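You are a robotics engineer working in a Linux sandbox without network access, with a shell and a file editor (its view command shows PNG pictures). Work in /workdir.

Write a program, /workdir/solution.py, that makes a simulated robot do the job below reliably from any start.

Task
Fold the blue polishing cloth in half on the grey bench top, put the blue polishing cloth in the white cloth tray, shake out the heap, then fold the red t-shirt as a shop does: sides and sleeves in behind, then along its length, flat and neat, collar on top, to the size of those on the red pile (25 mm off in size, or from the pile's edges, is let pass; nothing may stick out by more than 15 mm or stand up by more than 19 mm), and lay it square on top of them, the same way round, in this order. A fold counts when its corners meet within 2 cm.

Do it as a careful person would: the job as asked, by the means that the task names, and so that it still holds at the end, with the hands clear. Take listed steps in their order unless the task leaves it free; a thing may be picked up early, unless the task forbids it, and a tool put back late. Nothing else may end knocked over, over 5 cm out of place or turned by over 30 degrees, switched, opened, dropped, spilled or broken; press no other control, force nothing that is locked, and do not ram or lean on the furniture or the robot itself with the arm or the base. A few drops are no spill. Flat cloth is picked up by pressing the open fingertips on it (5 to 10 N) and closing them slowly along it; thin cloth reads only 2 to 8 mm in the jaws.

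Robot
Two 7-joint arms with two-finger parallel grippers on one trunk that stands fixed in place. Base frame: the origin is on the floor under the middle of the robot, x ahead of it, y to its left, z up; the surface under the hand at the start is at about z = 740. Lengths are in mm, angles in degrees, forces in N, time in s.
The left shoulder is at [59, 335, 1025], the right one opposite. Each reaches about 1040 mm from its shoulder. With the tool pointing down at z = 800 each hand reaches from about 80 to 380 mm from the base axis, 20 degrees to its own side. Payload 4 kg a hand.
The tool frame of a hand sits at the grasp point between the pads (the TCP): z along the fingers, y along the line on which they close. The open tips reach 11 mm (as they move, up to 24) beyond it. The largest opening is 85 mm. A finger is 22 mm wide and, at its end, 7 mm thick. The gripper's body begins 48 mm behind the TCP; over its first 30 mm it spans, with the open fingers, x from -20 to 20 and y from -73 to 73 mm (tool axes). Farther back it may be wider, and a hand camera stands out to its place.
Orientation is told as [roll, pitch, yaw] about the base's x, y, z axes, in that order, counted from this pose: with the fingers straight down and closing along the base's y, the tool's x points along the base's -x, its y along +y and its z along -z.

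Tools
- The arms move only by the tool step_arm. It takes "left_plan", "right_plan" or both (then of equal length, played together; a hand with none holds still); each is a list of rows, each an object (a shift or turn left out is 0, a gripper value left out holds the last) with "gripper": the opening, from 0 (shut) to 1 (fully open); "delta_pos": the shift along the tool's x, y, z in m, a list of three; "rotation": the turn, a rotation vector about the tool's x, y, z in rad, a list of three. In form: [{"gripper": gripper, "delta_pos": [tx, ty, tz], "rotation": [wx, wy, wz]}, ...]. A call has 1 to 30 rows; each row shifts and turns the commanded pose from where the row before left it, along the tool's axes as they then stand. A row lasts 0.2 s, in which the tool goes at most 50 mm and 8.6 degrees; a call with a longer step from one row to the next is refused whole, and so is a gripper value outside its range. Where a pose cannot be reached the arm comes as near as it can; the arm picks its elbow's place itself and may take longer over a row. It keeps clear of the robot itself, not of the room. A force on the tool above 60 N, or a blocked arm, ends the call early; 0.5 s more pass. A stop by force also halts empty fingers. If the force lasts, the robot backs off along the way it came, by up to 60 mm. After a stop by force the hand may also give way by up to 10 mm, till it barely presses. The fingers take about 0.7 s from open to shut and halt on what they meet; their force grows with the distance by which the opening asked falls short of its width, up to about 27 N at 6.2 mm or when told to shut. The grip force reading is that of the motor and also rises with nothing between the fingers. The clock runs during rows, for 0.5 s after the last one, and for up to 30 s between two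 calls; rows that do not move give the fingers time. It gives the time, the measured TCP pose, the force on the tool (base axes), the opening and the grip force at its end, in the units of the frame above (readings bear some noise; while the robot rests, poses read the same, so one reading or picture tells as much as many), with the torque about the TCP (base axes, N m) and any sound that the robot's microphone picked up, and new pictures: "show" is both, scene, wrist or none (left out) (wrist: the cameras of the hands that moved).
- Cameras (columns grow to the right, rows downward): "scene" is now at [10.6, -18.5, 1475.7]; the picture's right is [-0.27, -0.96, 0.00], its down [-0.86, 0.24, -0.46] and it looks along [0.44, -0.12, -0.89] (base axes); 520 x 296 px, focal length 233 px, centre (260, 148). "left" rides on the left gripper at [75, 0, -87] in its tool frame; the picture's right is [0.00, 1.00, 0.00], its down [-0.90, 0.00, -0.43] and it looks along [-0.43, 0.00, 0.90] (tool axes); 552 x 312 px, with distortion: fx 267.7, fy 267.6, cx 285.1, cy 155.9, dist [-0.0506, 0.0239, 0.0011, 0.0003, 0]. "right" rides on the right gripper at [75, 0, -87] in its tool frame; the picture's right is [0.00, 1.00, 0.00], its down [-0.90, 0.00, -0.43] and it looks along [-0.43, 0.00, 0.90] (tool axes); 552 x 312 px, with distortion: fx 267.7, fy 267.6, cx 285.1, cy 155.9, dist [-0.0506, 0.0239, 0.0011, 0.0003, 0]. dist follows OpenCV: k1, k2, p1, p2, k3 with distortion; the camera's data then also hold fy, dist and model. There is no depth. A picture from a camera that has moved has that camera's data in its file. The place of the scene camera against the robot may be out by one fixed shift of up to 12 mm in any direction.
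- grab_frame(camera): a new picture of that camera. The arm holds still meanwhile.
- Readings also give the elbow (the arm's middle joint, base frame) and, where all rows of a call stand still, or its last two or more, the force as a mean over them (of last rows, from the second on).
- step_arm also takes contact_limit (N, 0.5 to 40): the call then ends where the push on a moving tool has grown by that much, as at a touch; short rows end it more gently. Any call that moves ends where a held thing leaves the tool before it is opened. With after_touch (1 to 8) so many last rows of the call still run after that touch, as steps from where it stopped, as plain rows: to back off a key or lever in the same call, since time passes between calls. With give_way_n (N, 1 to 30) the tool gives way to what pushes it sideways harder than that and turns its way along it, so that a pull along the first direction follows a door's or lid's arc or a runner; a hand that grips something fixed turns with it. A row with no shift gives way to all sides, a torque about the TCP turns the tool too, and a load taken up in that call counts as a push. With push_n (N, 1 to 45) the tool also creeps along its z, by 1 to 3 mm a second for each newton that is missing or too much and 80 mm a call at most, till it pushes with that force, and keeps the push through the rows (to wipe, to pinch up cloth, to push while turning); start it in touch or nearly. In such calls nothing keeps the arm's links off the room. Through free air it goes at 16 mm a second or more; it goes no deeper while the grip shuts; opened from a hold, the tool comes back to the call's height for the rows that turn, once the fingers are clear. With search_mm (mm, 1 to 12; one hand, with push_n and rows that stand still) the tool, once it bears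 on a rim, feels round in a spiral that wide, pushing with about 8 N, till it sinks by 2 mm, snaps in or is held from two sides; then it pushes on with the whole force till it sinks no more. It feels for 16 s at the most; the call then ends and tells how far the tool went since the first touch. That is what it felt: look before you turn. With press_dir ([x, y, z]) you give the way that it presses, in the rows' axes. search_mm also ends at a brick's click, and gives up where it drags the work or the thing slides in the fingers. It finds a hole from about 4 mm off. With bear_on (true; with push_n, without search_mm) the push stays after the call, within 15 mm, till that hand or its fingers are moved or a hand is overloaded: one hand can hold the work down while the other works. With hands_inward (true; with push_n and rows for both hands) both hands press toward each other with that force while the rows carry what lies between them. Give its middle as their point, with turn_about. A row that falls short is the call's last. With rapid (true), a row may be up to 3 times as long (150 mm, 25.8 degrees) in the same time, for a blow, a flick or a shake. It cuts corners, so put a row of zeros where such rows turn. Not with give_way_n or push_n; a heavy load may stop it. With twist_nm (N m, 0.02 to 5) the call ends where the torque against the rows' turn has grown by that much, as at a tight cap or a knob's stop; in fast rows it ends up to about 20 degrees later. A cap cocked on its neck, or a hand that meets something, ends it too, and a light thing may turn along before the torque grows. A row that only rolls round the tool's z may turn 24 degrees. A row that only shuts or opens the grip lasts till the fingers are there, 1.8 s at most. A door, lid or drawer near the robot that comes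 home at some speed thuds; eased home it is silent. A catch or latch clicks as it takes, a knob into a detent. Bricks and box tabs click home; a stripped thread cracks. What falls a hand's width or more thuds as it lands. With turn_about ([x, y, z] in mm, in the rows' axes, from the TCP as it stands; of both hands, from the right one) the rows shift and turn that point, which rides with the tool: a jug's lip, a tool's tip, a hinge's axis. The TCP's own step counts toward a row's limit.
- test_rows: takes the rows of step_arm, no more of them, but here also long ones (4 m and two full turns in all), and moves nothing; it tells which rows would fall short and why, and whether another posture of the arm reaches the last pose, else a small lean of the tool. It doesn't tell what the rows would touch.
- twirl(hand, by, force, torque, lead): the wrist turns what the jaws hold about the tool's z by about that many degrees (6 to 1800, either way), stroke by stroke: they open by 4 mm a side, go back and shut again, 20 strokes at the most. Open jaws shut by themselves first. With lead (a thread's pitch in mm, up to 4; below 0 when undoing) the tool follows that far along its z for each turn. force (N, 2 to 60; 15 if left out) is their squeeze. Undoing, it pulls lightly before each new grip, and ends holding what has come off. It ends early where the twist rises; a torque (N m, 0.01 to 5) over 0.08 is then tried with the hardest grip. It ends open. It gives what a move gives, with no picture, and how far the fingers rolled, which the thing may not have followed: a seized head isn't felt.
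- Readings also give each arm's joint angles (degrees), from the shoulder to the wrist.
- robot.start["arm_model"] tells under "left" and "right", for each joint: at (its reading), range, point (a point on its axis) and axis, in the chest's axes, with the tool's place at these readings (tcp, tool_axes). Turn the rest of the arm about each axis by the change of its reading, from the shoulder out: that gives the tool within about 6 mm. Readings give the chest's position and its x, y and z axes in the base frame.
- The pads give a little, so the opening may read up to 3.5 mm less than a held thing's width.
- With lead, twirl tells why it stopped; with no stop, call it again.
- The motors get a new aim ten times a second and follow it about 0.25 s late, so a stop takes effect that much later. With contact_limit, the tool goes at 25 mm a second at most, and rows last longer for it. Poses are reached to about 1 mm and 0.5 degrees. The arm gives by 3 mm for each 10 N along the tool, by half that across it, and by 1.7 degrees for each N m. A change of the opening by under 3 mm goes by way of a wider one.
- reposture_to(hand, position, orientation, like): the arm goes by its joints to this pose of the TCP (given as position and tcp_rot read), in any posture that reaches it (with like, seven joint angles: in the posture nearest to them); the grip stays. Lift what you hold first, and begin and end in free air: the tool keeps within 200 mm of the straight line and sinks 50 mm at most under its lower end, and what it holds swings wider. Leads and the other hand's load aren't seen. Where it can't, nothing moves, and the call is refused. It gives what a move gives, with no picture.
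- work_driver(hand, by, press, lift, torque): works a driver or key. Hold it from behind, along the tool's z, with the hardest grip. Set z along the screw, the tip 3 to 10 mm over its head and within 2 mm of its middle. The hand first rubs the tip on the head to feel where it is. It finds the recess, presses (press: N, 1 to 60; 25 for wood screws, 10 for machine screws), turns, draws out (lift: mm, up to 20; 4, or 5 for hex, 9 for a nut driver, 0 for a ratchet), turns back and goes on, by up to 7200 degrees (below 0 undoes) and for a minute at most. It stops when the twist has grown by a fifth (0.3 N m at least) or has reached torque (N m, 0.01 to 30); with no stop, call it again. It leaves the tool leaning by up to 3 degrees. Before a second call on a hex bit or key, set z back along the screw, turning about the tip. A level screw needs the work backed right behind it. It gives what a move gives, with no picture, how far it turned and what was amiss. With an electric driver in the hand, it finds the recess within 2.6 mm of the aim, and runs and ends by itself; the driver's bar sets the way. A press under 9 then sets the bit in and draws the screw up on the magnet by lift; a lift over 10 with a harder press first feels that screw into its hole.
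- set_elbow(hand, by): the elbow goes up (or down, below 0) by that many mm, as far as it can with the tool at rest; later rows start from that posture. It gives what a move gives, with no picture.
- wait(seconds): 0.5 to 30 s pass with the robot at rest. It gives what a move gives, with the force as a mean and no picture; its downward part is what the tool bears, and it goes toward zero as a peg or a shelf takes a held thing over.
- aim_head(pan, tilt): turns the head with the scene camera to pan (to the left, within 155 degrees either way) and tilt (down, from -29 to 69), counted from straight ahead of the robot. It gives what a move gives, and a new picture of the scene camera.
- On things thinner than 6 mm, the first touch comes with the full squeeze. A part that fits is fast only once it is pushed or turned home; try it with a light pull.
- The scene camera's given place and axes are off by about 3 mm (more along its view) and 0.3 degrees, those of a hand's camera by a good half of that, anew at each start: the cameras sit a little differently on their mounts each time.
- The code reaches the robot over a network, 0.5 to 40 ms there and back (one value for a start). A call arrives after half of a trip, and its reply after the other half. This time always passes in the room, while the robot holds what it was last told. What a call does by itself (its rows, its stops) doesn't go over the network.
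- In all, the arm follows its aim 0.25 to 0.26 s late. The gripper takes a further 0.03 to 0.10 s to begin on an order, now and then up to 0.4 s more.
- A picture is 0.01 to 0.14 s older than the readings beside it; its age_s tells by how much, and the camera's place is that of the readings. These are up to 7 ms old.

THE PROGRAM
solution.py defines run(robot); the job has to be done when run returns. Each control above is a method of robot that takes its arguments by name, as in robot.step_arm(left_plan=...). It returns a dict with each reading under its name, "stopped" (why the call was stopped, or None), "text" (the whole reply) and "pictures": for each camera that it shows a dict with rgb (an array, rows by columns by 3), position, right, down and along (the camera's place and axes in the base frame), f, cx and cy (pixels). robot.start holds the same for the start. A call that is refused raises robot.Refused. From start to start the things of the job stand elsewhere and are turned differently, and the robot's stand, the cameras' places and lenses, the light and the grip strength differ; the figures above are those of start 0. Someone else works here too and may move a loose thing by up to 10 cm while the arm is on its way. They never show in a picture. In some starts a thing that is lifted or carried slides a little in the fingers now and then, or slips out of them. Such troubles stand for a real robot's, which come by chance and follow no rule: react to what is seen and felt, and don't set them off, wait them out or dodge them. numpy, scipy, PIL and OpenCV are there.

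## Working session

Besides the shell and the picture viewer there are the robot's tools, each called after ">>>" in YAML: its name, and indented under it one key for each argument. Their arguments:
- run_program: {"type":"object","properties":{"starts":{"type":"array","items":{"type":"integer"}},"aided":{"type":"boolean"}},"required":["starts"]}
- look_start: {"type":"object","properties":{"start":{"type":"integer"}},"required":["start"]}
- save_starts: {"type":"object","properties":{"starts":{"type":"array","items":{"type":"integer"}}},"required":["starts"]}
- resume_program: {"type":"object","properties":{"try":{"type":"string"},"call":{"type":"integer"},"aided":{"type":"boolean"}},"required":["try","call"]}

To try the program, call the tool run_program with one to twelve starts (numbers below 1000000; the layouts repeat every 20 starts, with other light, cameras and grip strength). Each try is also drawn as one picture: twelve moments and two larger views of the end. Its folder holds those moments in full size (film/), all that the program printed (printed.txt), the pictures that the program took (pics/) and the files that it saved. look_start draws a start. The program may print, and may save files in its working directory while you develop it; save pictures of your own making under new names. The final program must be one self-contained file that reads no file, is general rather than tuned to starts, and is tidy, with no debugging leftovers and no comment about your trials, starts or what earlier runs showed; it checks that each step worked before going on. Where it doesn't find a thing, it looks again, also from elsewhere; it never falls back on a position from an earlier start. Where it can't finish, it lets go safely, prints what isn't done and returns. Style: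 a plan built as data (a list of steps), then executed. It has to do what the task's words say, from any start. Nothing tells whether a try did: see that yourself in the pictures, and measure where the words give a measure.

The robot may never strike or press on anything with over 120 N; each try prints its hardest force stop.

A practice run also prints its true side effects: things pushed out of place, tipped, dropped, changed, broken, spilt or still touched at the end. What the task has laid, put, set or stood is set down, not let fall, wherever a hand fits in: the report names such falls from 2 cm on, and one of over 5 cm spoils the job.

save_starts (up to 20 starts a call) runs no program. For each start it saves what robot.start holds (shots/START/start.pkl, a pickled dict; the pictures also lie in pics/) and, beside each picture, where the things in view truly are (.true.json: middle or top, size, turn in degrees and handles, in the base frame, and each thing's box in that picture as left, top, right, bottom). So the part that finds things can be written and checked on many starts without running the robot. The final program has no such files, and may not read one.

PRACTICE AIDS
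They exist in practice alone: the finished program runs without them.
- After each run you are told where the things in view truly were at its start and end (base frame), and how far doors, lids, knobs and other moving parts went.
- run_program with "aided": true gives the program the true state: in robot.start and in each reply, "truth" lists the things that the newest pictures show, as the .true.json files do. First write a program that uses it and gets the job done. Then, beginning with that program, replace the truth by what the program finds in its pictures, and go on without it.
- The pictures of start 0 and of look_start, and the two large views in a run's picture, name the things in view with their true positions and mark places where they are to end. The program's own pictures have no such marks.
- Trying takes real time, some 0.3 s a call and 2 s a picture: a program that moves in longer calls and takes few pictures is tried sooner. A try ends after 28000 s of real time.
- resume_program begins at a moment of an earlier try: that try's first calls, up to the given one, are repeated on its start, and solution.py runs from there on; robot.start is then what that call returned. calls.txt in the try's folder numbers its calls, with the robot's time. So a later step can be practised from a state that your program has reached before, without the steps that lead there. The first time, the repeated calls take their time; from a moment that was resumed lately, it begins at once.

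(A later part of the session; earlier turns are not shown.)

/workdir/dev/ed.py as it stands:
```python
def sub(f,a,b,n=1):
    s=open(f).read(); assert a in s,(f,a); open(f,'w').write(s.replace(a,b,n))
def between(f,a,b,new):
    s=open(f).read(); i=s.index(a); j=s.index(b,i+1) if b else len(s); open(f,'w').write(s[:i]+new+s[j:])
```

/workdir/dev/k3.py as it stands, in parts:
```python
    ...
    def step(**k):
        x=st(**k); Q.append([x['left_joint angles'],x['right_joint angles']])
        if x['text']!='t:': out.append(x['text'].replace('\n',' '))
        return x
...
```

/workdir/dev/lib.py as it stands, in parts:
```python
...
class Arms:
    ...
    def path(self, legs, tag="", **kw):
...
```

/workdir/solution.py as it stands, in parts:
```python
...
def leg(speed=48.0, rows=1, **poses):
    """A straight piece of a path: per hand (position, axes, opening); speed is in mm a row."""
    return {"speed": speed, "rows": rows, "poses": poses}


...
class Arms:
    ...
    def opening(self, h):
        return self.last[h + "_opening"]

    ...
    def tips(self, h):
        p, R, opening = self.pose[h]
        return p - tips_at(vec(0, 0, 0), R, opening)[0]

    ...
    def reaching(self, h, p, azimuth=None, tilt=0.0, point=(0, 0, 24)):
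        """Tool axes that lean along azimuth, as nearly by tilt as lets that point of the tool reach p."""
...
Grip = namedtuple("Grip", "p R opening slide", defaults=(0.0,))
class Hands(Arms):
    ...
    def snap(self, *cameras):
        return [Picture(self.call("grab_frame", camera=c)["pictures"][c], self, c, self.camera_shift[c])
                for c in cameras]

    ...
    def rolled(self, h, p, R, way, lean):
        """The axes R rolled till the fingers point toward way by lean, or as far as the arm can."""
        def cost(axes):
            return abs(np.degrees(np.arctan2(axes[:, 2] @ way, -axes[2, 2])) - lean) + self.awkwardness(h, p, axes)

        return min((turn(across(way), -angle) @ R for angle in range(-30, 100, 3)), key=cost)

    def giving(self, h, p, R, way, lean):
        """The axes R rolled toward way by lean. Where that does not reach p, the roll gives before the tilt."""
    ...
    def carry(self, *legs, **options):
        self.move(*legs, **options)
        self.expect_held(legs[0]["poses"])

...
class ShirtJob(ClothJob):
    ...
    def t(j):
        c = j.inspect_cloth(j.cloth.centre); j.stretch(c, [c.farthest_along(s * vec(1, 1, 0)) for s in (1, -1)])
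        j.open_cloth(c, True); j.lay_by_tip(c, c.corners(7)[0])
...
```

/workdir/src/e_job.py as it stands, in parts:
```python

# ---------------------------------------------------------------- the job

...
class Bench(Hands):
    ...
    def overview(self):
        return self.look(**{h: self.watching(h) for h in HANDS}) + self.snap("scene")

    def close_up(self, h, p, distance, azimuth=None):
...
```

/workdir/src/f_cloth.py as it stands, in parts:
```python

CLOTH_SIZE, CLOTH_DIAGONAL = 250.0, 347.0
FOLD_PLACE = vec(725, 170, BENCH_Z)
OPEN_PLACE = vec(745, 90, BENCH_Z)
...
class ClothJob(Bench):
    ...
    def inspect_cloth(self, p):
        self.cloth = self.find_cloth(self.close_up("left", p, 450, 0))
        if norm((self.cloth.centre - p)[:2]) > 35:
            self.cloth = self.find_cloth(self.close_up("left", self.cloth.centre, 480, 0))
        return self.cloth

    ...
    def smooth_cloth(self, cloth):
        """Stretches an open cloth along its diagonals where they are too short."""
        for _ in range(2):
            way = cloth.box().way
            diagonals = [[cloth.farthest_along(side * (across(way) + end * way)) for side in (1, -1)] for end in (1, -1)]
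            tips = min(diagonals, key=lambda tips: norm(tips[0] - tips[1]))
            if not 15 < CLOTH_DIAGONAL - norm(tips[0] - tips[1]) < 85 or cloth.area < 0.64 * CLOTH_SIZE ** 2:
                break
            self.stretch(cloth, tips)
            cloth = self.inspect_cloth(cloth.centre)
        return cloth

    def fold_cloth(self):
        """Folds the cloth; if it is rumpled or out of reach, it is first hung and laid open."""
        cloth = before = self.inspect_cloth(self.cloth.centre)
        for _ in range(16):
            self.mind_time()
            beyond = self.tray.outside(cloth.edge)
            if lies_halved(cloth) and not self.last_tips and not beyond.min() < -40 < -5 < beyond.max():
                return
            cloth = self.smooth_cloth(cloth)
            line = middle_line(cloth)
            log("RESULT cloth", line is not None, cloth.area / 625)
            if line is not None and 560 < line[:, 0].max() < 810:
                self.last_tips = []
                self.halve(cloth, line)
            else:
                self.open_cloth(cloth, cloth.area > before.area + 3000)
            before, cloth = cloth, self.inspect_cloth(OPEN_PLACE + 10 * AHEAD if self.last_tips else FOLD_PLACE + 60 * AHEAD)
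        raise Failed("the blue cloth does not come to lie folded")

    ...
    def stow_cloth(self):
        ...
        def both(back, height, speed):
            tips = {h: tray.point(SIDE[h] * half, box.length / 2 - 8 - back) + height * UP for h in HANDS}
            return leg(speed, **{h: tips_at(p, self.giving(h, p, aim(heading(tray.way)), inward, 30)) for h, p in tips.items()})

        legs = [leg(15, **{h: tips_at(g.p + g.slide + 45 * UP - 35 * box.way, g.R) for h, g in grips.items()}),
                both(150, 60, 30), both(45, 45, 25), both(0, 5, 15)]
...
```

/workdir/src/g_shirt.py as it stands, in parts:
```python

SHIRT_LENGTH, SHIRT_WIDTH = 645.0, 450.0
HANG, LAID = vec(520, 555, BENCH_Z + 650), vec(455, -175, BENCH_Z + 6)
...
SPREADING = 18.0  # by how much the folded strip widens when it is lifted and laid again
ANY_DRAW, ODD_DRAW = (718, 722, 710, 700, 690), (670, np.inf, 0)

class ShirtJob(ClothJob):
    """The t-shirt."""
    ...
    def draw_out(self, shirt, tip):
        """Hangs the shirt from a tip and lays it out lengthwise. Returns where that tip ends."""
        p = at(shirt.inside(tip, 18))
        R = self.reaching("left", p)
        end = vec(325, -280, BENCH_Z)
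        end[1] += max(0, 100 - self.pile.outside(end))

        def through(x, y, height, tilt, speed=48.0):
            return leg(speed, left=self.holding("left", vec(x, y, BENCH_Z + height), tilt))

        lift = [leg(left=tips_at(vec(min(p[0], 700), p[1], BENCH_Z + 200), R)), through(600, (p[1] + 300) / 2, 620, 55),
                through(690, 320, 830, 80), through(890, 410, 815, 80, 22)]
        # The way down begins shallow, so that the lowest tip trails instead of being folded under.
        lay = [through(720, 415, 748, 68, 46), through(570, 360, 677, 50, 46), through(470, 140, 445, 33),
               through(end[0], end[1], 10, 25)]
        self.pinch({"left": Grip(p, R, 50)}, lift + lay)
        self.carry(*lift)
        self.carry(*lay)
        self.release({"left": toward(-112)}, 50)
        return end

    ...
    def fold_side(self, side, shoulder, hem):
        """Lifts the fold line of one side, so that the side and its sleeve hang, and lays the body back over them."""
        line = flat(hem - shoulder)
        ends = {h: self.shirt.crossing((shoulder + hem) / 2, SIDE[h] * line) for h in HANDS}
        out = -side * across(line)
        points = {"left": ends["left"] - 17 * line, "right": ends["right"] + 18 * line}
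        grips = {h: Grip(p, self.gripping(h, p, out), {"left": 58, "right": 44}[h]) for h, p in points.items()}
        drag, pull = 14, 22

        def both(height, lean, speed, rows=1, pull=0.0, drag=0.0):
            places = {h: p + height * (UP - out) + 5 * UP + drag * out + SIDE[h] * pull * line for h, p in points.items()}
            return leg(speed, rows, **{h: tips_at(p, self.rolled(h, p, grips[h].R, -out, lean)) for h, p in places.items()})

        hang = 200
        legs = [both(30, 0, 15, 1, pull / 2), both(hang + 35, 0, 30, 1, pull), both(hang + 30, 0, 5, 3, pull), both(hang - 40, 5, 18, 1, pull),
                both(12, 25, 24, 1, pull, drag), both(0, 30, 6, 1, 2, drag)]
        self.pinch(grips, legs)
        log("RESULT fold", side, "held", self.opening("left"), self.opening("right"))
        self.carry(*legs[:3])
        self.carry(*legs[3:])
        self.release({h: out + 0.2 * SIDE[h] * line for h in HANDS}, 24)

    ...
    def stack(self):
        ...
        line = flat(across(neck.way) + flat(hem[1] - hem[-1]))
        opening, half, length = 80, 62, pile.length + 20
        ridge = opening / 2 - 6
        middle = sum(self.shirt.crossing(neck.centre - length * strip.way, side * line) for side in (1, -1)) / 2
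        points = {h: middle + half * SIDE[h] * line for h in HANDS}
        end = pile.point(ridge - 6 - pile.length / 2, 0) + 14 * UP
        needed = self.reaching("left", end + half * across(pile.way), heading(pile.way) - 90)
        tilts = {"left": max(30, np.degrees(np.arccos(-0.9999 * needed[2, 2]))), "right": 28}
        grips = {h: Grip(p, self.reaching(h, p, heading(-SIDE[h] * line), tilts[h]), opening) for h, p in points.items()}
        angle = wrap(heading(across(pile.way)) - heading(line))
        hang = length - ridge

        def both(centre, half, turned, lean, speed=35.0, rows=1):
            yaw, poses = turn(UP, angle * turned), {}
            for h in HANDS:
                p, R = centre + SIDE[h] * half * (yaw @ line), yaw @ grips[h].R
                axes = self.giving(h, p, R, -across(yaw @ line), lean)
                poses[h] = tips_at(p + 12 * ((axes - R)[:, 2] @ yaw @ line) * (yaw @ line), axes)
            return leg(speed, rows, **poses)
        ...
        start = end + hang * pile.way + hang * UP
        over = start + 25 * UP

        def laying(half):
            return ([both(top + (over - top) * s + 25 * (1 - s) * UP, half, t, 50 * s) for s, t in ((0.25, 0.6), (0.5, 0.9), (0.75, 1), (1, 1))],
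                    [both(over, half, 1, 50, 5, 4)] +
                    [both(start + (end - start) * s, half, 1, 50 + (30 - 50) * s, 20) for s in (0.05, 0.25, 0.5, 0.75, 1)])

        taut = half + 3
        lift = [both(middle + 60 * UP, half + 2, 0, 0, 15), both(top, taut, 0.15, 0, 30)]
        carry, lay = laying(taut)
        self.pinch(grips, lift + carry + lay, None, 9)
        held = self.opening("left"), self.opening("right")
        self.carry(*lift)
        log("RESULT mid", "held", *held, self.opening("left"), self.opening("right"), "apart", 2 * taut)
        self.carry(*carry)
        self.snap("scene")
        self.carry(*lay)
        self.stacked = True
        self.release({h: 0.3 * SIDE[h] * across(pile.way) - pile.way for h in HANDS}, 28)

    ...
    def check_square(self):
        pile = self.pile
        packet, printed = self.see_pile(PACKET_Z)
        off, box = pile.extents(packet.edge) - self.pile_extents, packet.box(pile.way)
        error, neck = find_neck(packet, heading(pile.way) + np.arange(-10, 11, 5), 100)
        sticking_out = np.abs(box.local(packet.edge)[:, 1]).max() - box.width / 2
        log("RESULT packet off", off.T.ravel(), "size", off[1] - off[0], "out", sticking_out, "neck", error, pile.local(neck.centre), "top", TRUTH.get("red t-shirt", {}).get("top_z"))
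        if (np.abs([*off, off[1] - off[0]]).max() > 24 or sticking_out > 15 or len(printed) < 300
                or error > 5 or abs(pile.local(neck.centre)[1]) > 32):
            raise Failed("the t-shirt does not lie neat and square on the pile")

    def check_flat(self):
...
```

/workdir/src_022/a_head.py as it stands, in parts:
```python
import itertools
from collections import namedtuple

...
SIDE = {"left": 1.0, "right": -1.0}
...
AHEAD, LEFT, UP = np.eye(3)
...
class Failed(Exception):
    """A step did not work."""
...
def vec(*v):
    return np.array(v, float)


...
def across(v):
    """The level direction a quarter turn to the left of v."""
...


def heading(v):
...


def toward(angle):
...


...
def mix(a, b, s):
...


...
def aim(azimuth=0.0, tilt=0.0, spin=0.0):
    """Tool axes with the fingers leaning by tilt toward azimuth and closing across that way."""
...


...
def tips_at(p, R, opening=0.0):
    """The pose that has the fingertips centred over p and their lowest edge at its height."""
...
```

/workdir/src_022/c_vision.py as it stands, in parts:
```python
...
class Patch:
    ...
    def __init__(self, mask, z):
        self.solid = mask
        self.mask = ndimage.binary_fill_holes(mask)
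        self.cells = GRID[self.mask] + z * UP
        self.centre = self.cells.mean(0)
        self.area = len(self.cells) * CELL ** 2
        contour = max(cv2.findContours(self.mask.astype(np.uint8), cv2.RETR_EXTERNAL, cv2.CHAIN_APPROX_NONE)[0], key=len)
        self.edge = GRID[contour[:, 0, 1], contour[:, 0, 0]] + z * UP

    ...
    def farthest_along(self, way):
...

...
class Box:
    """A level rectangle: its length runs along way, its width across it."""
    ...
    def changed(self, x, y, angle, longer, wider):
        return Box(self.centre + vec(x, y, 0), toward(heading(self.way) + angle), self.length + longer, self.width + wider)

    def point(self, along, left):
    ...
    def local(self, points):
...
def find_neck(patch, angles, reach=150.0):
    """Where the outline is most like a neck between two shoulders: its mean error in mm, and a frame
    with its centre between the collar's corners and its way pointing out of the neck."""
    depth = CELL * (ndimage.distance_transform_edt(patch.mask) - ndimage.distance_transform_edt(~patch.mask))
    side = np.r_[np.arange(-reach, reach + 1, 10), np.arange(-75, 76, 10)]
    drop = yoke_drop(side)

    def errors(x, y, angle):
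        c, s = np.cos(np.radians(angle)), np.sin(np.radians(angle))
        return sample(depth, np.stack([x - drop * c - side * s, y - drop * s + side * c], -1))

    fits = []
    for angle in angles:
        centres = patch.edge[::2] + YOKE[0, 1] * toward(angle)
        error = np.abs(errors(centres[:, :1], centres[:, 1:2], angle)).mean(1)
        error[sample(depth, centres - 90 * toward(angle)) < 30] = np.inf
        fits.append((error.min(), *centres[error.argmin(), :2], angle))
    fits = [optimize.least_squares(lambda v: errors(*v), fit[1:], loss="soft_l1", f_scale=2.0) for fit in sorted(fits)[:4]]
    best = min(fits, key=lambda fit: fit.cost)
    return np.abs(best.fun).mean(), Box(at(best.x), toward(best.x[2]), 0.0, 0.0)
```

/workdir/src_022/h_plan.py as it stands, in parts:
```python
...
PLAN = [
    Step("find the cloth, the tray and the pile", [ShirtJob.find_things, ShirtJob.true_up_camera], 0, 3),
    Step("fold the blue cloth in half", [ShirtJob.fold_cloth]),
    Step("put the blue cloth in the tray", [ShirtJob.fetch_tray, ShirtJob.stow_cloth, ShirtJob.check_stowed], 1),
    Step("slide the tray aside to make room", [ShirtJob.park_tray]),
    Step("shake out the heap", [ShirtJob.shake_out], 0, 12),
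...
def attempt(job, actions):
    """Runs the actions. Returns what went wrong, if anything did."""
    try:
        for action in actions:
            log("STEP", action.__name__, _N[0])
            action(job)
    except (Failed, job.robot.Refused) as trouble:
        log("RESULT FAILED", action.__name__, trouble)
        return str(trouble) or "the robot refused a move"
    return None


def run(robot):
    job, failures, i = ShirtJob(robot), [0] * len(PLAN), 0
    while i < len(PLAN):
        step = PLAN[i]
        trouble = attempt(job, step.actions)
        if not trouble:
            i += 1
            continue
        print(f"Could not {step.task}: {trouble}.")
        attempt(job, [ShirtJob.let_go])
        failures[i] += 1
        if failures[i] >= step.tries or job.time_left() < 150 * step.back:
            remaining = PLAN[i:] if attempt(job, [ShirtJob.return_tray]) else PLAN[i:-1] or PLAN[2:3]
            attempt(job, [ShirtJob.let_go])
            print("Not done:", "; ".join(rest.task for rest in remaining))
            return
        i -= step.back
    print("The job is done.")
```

```bash
cd /workdir && cp -r src src_028 && python - <<'E'
import sys; sys.path.insert(0,'dev')
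from ed import *
sub('src/a_head.py','import itertools\n','''"""Folds the blue polishing cloth into its tray, then shakes out the red t-shirt, folds it and lays it on the pile.

The steps are listed in PLAN at the end of the file. Lengths are in mm, angles in degrees, forces in N,
all in the robot's base frame.
"""
import itertools
''')
f='src/c_vision.py'
sub(f,'''        contour = max(cv2.findContours(self.mask.astype(np.uint8), cv2.RETR_EXTERNAL, cv2.CHAIN_APPROX_NONE)[0], key=len)
''','''        contours, _ = cv2.findContours(self.mask.astype(np.uint8), cv2.RETR_EXTERNAL, cv2.CHAIN_APPROX_NONE)
        contour = max(contours, key=len)
''')
sub(f,'''        return Box(self.centre + vec(x, y, 0), toward(heading(self.way) + angle), self.length + longer, self.width + wider)
''','''        way = toward(heading(self.way) + angle)
        return Box(self.centre + vec(x, y, 0), way, self.length + longer, self.width + wider)
''')
sub(f,'''    fits = [optimize.least_squares(lambda v: errors(*v), fit[1:], loss="soft_l1", f_scale=2.0) for fit in sorted(fits)[:4]]
''','''    fits = [optimize.least_squares(lambda v: errors(*v), fit[1:], loss="soft_l1", f_scale=2.0)
            for fit in sorted(fits)[:4]]
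''')
sub('src/e_job.py','# ---------------------------------------------------------------- the job','# ---------------------------------------------------------------- finding the things')
f='src/f_cloth.py'
sub(f,'CLOTH_SIZE, CLOTH_DIAGONAL =','# ---------------------------------------------------------------- the polishing cloth\n\nCLOTH_SIZE, CLOTH_DIAGONAL =')
sub(f,'''            diagonals = [[cloth.farthest_along(side * (across(way) + end * way)) for side in (1, -1)] for end in (1, -1)]
''','''            diagonals = [[cloth.farthest_along(side * (across(way) + end * way)) for side in (1, -1)]
                         for end in (1, -1)]
''')
sub(f,'''            before, cloth = cloth, self.inspect_cloth(OPEN_PLACE + 10 * AHEAD if self.last_tips else FOLD_PLACE + 60 * AHEAD)
''','''            place = OPEN_PLACE + 10 * AHEAD if self.last_tips else FOLD_PLACE + 60 * AHEAD
            before, cloth = cloth, self.inspect_cloth(place)
''')
sub(f,'''            return leg(speed, **{h: tips_at(p, self.giving(h, p, aim(heading(tray.way)), inward, 30)) for h, p in tips.items()})
''','''            return leg(speed, **{h: tips_at(p, self.giving(h, p, aim(heading(tray.way)), inward, 30))
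                                 for h, p in tips.items()})
''')
f='src/g_shirt.py'
sub(f,'SHIRT_LENGTH, SHIRT_WIDTH =','# ---------------------------------------------------------------- the t-shirt\n\nSHIRT_LENGTH, SHIRT_WIDTH =')
sub(f,'ANY_DRAW, ODD_DRAW = (718','# How long the drawn-out shirt has to be, draw by draw, before it is thrown.\nANY_DRAW, ODD_DRAW = (718')
sub(f,'''            places = {h: p + height * (UP - out) + 5 * UP + drag * out + SIDE[h] * pull * line for h, p in points.items()}
            return leg(speed, rows, **{h: tips_at(p, self.rolled(h, p, grips[h].R, -out, lean)) for h, p in places.items()})
''','''            shift = height * (UP - out) + 5 * UP + drag * out
            places = {h: p + shift + SIDE[h] * pull * line for h, p in points.items()}
            return leg(speed, rows, **{h: tips_at(p, self.rolled(h, p, grips[h].R, -out, lean))
                                       for h, p in places.items()})
''')
sub(f,'''        legs = [both(30, 0, 15, 1, pull / 2), both(hang + 35, 0, 30, 1, pull), both(hang + 30, 0, 5, 3, pull), both(hang - 40, 5, 18, 1, pull),
                both(12, 25, 24, 1, pull, drag), both(0, 30, 6, 1, 2, drag)]
''','''        legs = [both(30, 0, 15, 1, pull / 2), both(hang + 35, 0, 30, 1, pull), both(hang + 30, 0, 5, 3, pull),
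                both(hang - 40, 5, 18, 1, pull), both(12, 25, 24, 1, pull, drag), both(0, 30, 6, 1, 2, drag)]
''')
sub(f,'''        grips = {h: Grip(p, self.reaching(h, p, heading(-SIDE[h] * line), tilts[h]), opening) for h, p in points.items()}
''','''        grips = {h: Grip(p, self.reaching(h, p, heading(-SIDE[h] * line), tilts[h]), opening)
                 for h, p in points.items()}
''')
between(f,'            return ([both(top + (over - top) * s','        taut = half + 3','''            carry = [both(mix(top, over, s) + 25 * (1 - s) * UP, half, turned, 50 * s)
                     for s, turned in ((0.25, 0.6), (0.5, 0.9), (0.75, 1), (1, 1))]
            lay = [both(mix(start, end, s), half, 1, mix(50, 30, s), 20) for s in (0.05, 0.25, 0.5, 0.75, 1)]
            return carry, [both(over, half, 1, 50, 5, 4)] + lay

''')
sub(f,'''        held = self.opening("left"), self.opening("right")
''','')
sub(f,'"held", *held, self','"held", self')
sub(f,'''        self.snap("scene")
        self.carry(*lay)''','''        self.carry(*lay)''')
sub(f,'''        if (np.abs([*off, off[1] - off[0]]).max() > 24 or sticking_out > 15 or len(printed) < 300
                or error > 5 or abs(pile.local(neck.centre)[1]) > 32):
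            raise Failed("the t-shirt does not lie neat and square on the pile")
''','''        if len(printed) < 300 or error > 5 or abs(pile.local(neck.centre)[1]) > 32:
            raise Failed("the collar does not lie on top, where those of the pile are")
        edges, size = np.abs(off).max(), np.abs(off[1] - off[0]).max()
        verdict = f"is {edges:.0f} mm off the pile's edges, {size:.0f} mm off in size, sticks out by {sticking_out:.0f} mm"
        if edges > 24 or size > 25 or sticking_out > 15:
            raise Failed(f"it {verdict}")
        print(f"The t-shirt {verdict}.")
''')
f='src/h_plan.py'
sub(f,'[ShirtJob.fold_cloth]),','[ShirtJob.fold_cloth], 0, 12),')
sub(f,'''        if not trouble:
            i += 1
''','''        if not trouble:
            print(f"Done after {job.last['t']:.0f} s: {step.task}.")
            i += 1
''')
E
cat > dev/build.sh <<'E'
#!/bin/bash
cd /workdir
cat src/*.py | grep -vE '^\s+(log|log_side)\(' > solution.py
python - <<'P'
import ast,re,builtins
s=open('/workdir/solution.py').read(); t=ast.parse(s)
for i,l in enumerate(s.split('\n'),1):
    if len(l)>120: print('long',i,len(l))
    if l.rstrip()!=l: print('trail',i)
for w in ('log','TRUTH','_N','open(','truth','imwrite'):
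    for m in re.finditer(r'(?<![\w.])'+re.escape(w)+(r'\b' if w[-1]!='(' else ''),s): print('word',w,s[:m.start()].count('\n')+1)
names=[n.name for n in ast.walk(t) if isinstance(n,(ast.FunctionDef,ast.ClassDef))]+[x.id for n in t.body if isinstance(n,ast.Assign) for x in ast.walk(n.targets[0]) if isinstance(x,ast.Name)]
for n in set(names):
    if len(re.findall(r'\b'+n+r'\b',s))<2: print('unused',n)
for fn in ast.walk(t):
    if isinstance(fn,ast.FunctionDef):
        st={x.id for x in ast.walk(fn) if isinstance(x,ast.Name) and isinstance(x.ctx,ast.Store)}|{a.arg for a in fn.args.args}
        ld={x.id for x in ast.walk(fn) if isinstance(x,ast.Name) and isinstance(x.ctx,ast.Load)}
        if st-ld-{'_','self'}: print('unused in',fn.name,st-ld-{'_','self'})
print(len(s.split('\n')),'lines')
P
E
chmod +x dev/build.sh; LINES_MAX=8 dev/dry.sh e16 0 1 2 3; dev/build.sh
```

```text
Done after 572 s: shake out the heap.
Done after 636 s: lay the t-shirt flat and face up.
Done after 676 s: fold its sides and sleeves in behind.
Done after 679 s: see that it is as wide as the pile.
Done after 722 s: fold it along its length and lay it on the pile.
Done after 722 s: pat it flat and see that it lies neat and square.
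Done after 793 s: slide the tray back to its place.
The job is done.
Done after 610 s: shake out the heap.
Done after 668 s: lay the t-shirt flat and face up.
Done after 708 s: fold its sides and sleeves in behind.
Done after 711 s: see that it is as wide as the pile.
Done after 749 s: fold it along its length and lay it on the pile.
Done after 749 s: pat it flat and see that it lies neat and square.
Done after 814 s: slide the tray back to its place.
The job is done.
Done after 711 s: shake out the heap.
Done after 775 s: lay the t-shirt flat and face up.
Done after 816 s: fold its sides and sleeves in behind.
Done after 818 s: see that it is as wide as the pile.
Done after 862 s: fold it along its length and lay it on the pile.
Done after 862 s: pat it flat and see that it lies neat and square.
Done after 938 s: slide the tray back to its place.
The job is done.
Done after 636 s: shake out the heap.
Done after 695 s: lay the t-shirt flat and face up.
Done after 735 s: fold its sides and sleeves in behind.
Done after 738 s: see that it is as wide as the pile.
Done after 786 s: fold it along its length and lay it on the pile.
Done after 786 s: pat it flat and see that it lies neat and square.
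Done after 859 s: slide the tray back to its place.
The job is done.
== 0: [345 34s t=793.0] clos repost 30
[118] spread/carry 30 | l [689,180,1043] j[-26,42,-65,79,43,50,-51] | r [274,197,1043] j[35,16,-36,110,11,12,-145] 
    ! MISS right 5
RESULT packet off [ 5. -4.  4. -4.] size [-9. -8.] out 0.9 neck 6.6 [165.  21.] top None
RESULT FAILED check_square the collar does not lie on top, where those of the pile are
[274] spread/carry 30 | l [691,179,1043] j[-26,42,-65,79,43,50,-51] | r [272,197,1043] j[35,16,-36,110,12,12,-146] 
    ! MISS right 4
== 1: [348 35s t=813.6] clos repost 31
[60] stow_cloth/release 15 | l [421,317,937] j[68,7,73,131,-17,29,-73] | r [418,121,938] j[63,33,-4,90,39,51,1] 
    ! FAST 21
[124] spread/carry 30 | l [702,275,1124] j[-43,36,-67,78,25,44,0] | r [276,290,1119] j[41,22,-38,91,27,24,-110] 
    ! MISS right 5
RESULT packet off [ 5. -4.  4. -5.] size [-9. -8.] out 0.5 neck 6.6 [165. -29.] top None
RESULT FAILED check_square the collar does not lie on top, where those of the pile are
[279] spread/carry 30 | l [702,275,1124] j[-43,36,-67,78,25,44,0] | r [276,290,1119] j[41,22,-38,91,27,24,-110] 
    ! MISS right 5
== 2: [389 39s t=938.0] clos repost 38
[62] stow_cloth/release 15 | l [421,317,937] j[68,7,73,131,-17,29,-73] | r [418,121,937] j[63,33,-4,90,39,51,0] 
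    ! FAST 21
[157] spread/carry 30 | l [691,179,1043] j[-26,42,-65,79,43,50,-51] | r [272,197,1043] j[35,16,-36,110,12,12,-146] 
    ! MISS right 5
RESULT packet off [ 5. -4.  4. -4.] size [-10.  -8.] out 0.6 neck 6.6 [165.  -2.] top None
RESULT FAILED check_square the collar does not lie on top, where those of the pile are
[315] spread/carry 30 | l [691,179,1043] j[-26,42,-65,79,43,50,-51] | r [272,197,1043] j[35,16,-36,110,12,12,-146] 
    ! MISS right 5
== 3: [373 39s t=859.3] clos repost 34
[149] spread/carry 30 | l [702,275,1124] j[-43,36,-68,78,26,45,-1] | r [276,290,1119] j[41,22,-38,91,27,24,-110] 
    ! MISS right 5
STEP smooth_packet 191
   plan cost parts 11.8 38.8 gap 227.1 0 36 shelf (-59, 6) (-99, 6)
[194] pat/begin 1 | l [502,467,1176] j[-64,56,-103,53,-150,-108,65] | r [304,-530,963] j[-79,11,-46,115,9,58,32]
   plan cost 50.6
RESULT packet off [ 6. -5.  4. -4.] size [-10.  -8.] out 0.7 neck 6.7 [164. -26.] top None
RESULT FAILED check_square the collar does not lie on top, where those of the pile are
long 1582 123
1642 lines
```

```bash
cd /workdir && python - <<'E'
import sys; sys.path.insert(0,'dev')
from ed import *
f='src/g_shirt.py'
sub(f,'''f"is {edges:.0f} mm off the pile's edges, {size:.0f} mm off in size, sticks out by {sticking_out:.0f} mm"''','''f"is {edges:.0f} mm off the pile's edges, {size:.0f} off in size and juts by {sticking_out:.0f}"''')
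f='src/h_plan.py'
sub(f,'except (Failed, job.robot.Refused) as','except (Failed, ValueError, job.robot.Refused) as')
sub(f,'"""Runs the actions. Returns what went wrong, if anything did."""','"""Runs the actions. Returns what went wrong, if anything did; an outline that fits nothing is a ValueError."""')
E
dev/build.sh; python dev/fake.py 5 2>&1 | tail -22; cp -r src src_029
```

```text
1642 lines
Done after 38 s: find the cloth, the tray and the pile.
Done after 60 s: fold the blue cloth in half.
Done after 135 s: put the blue cloth in the tray.
Done after 165 s: slide the tray aside to make room.
Done after 237 s: shake out the heap.
Done after 296 s: lay the t-shirt flat and face up.
Done after 336 s: fold its sides and sleeves in behind.
Done after 338 s: see that it is as wide as the pile.
Done after 380 s: fold it along its length and lay it on the pile.
Could not pat it flat and see that it lies neat and square: the collar does not lie on top, where those of the pile are.
Done after 604 s: shake out the heap.
Done after 662 s: lay the t-shirt flat and face up.
Done after 703 s: fold its sides and sleeves in behind.
Done after 706 s: see that it is as wide as the pile.
Done after 747 s: fold it along its length and lay it on the pile.
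Done after 747 s: pat it flat and see that it lies neat and square.
Done after 795 s: slide the tray back to its place.
The job is done.
```

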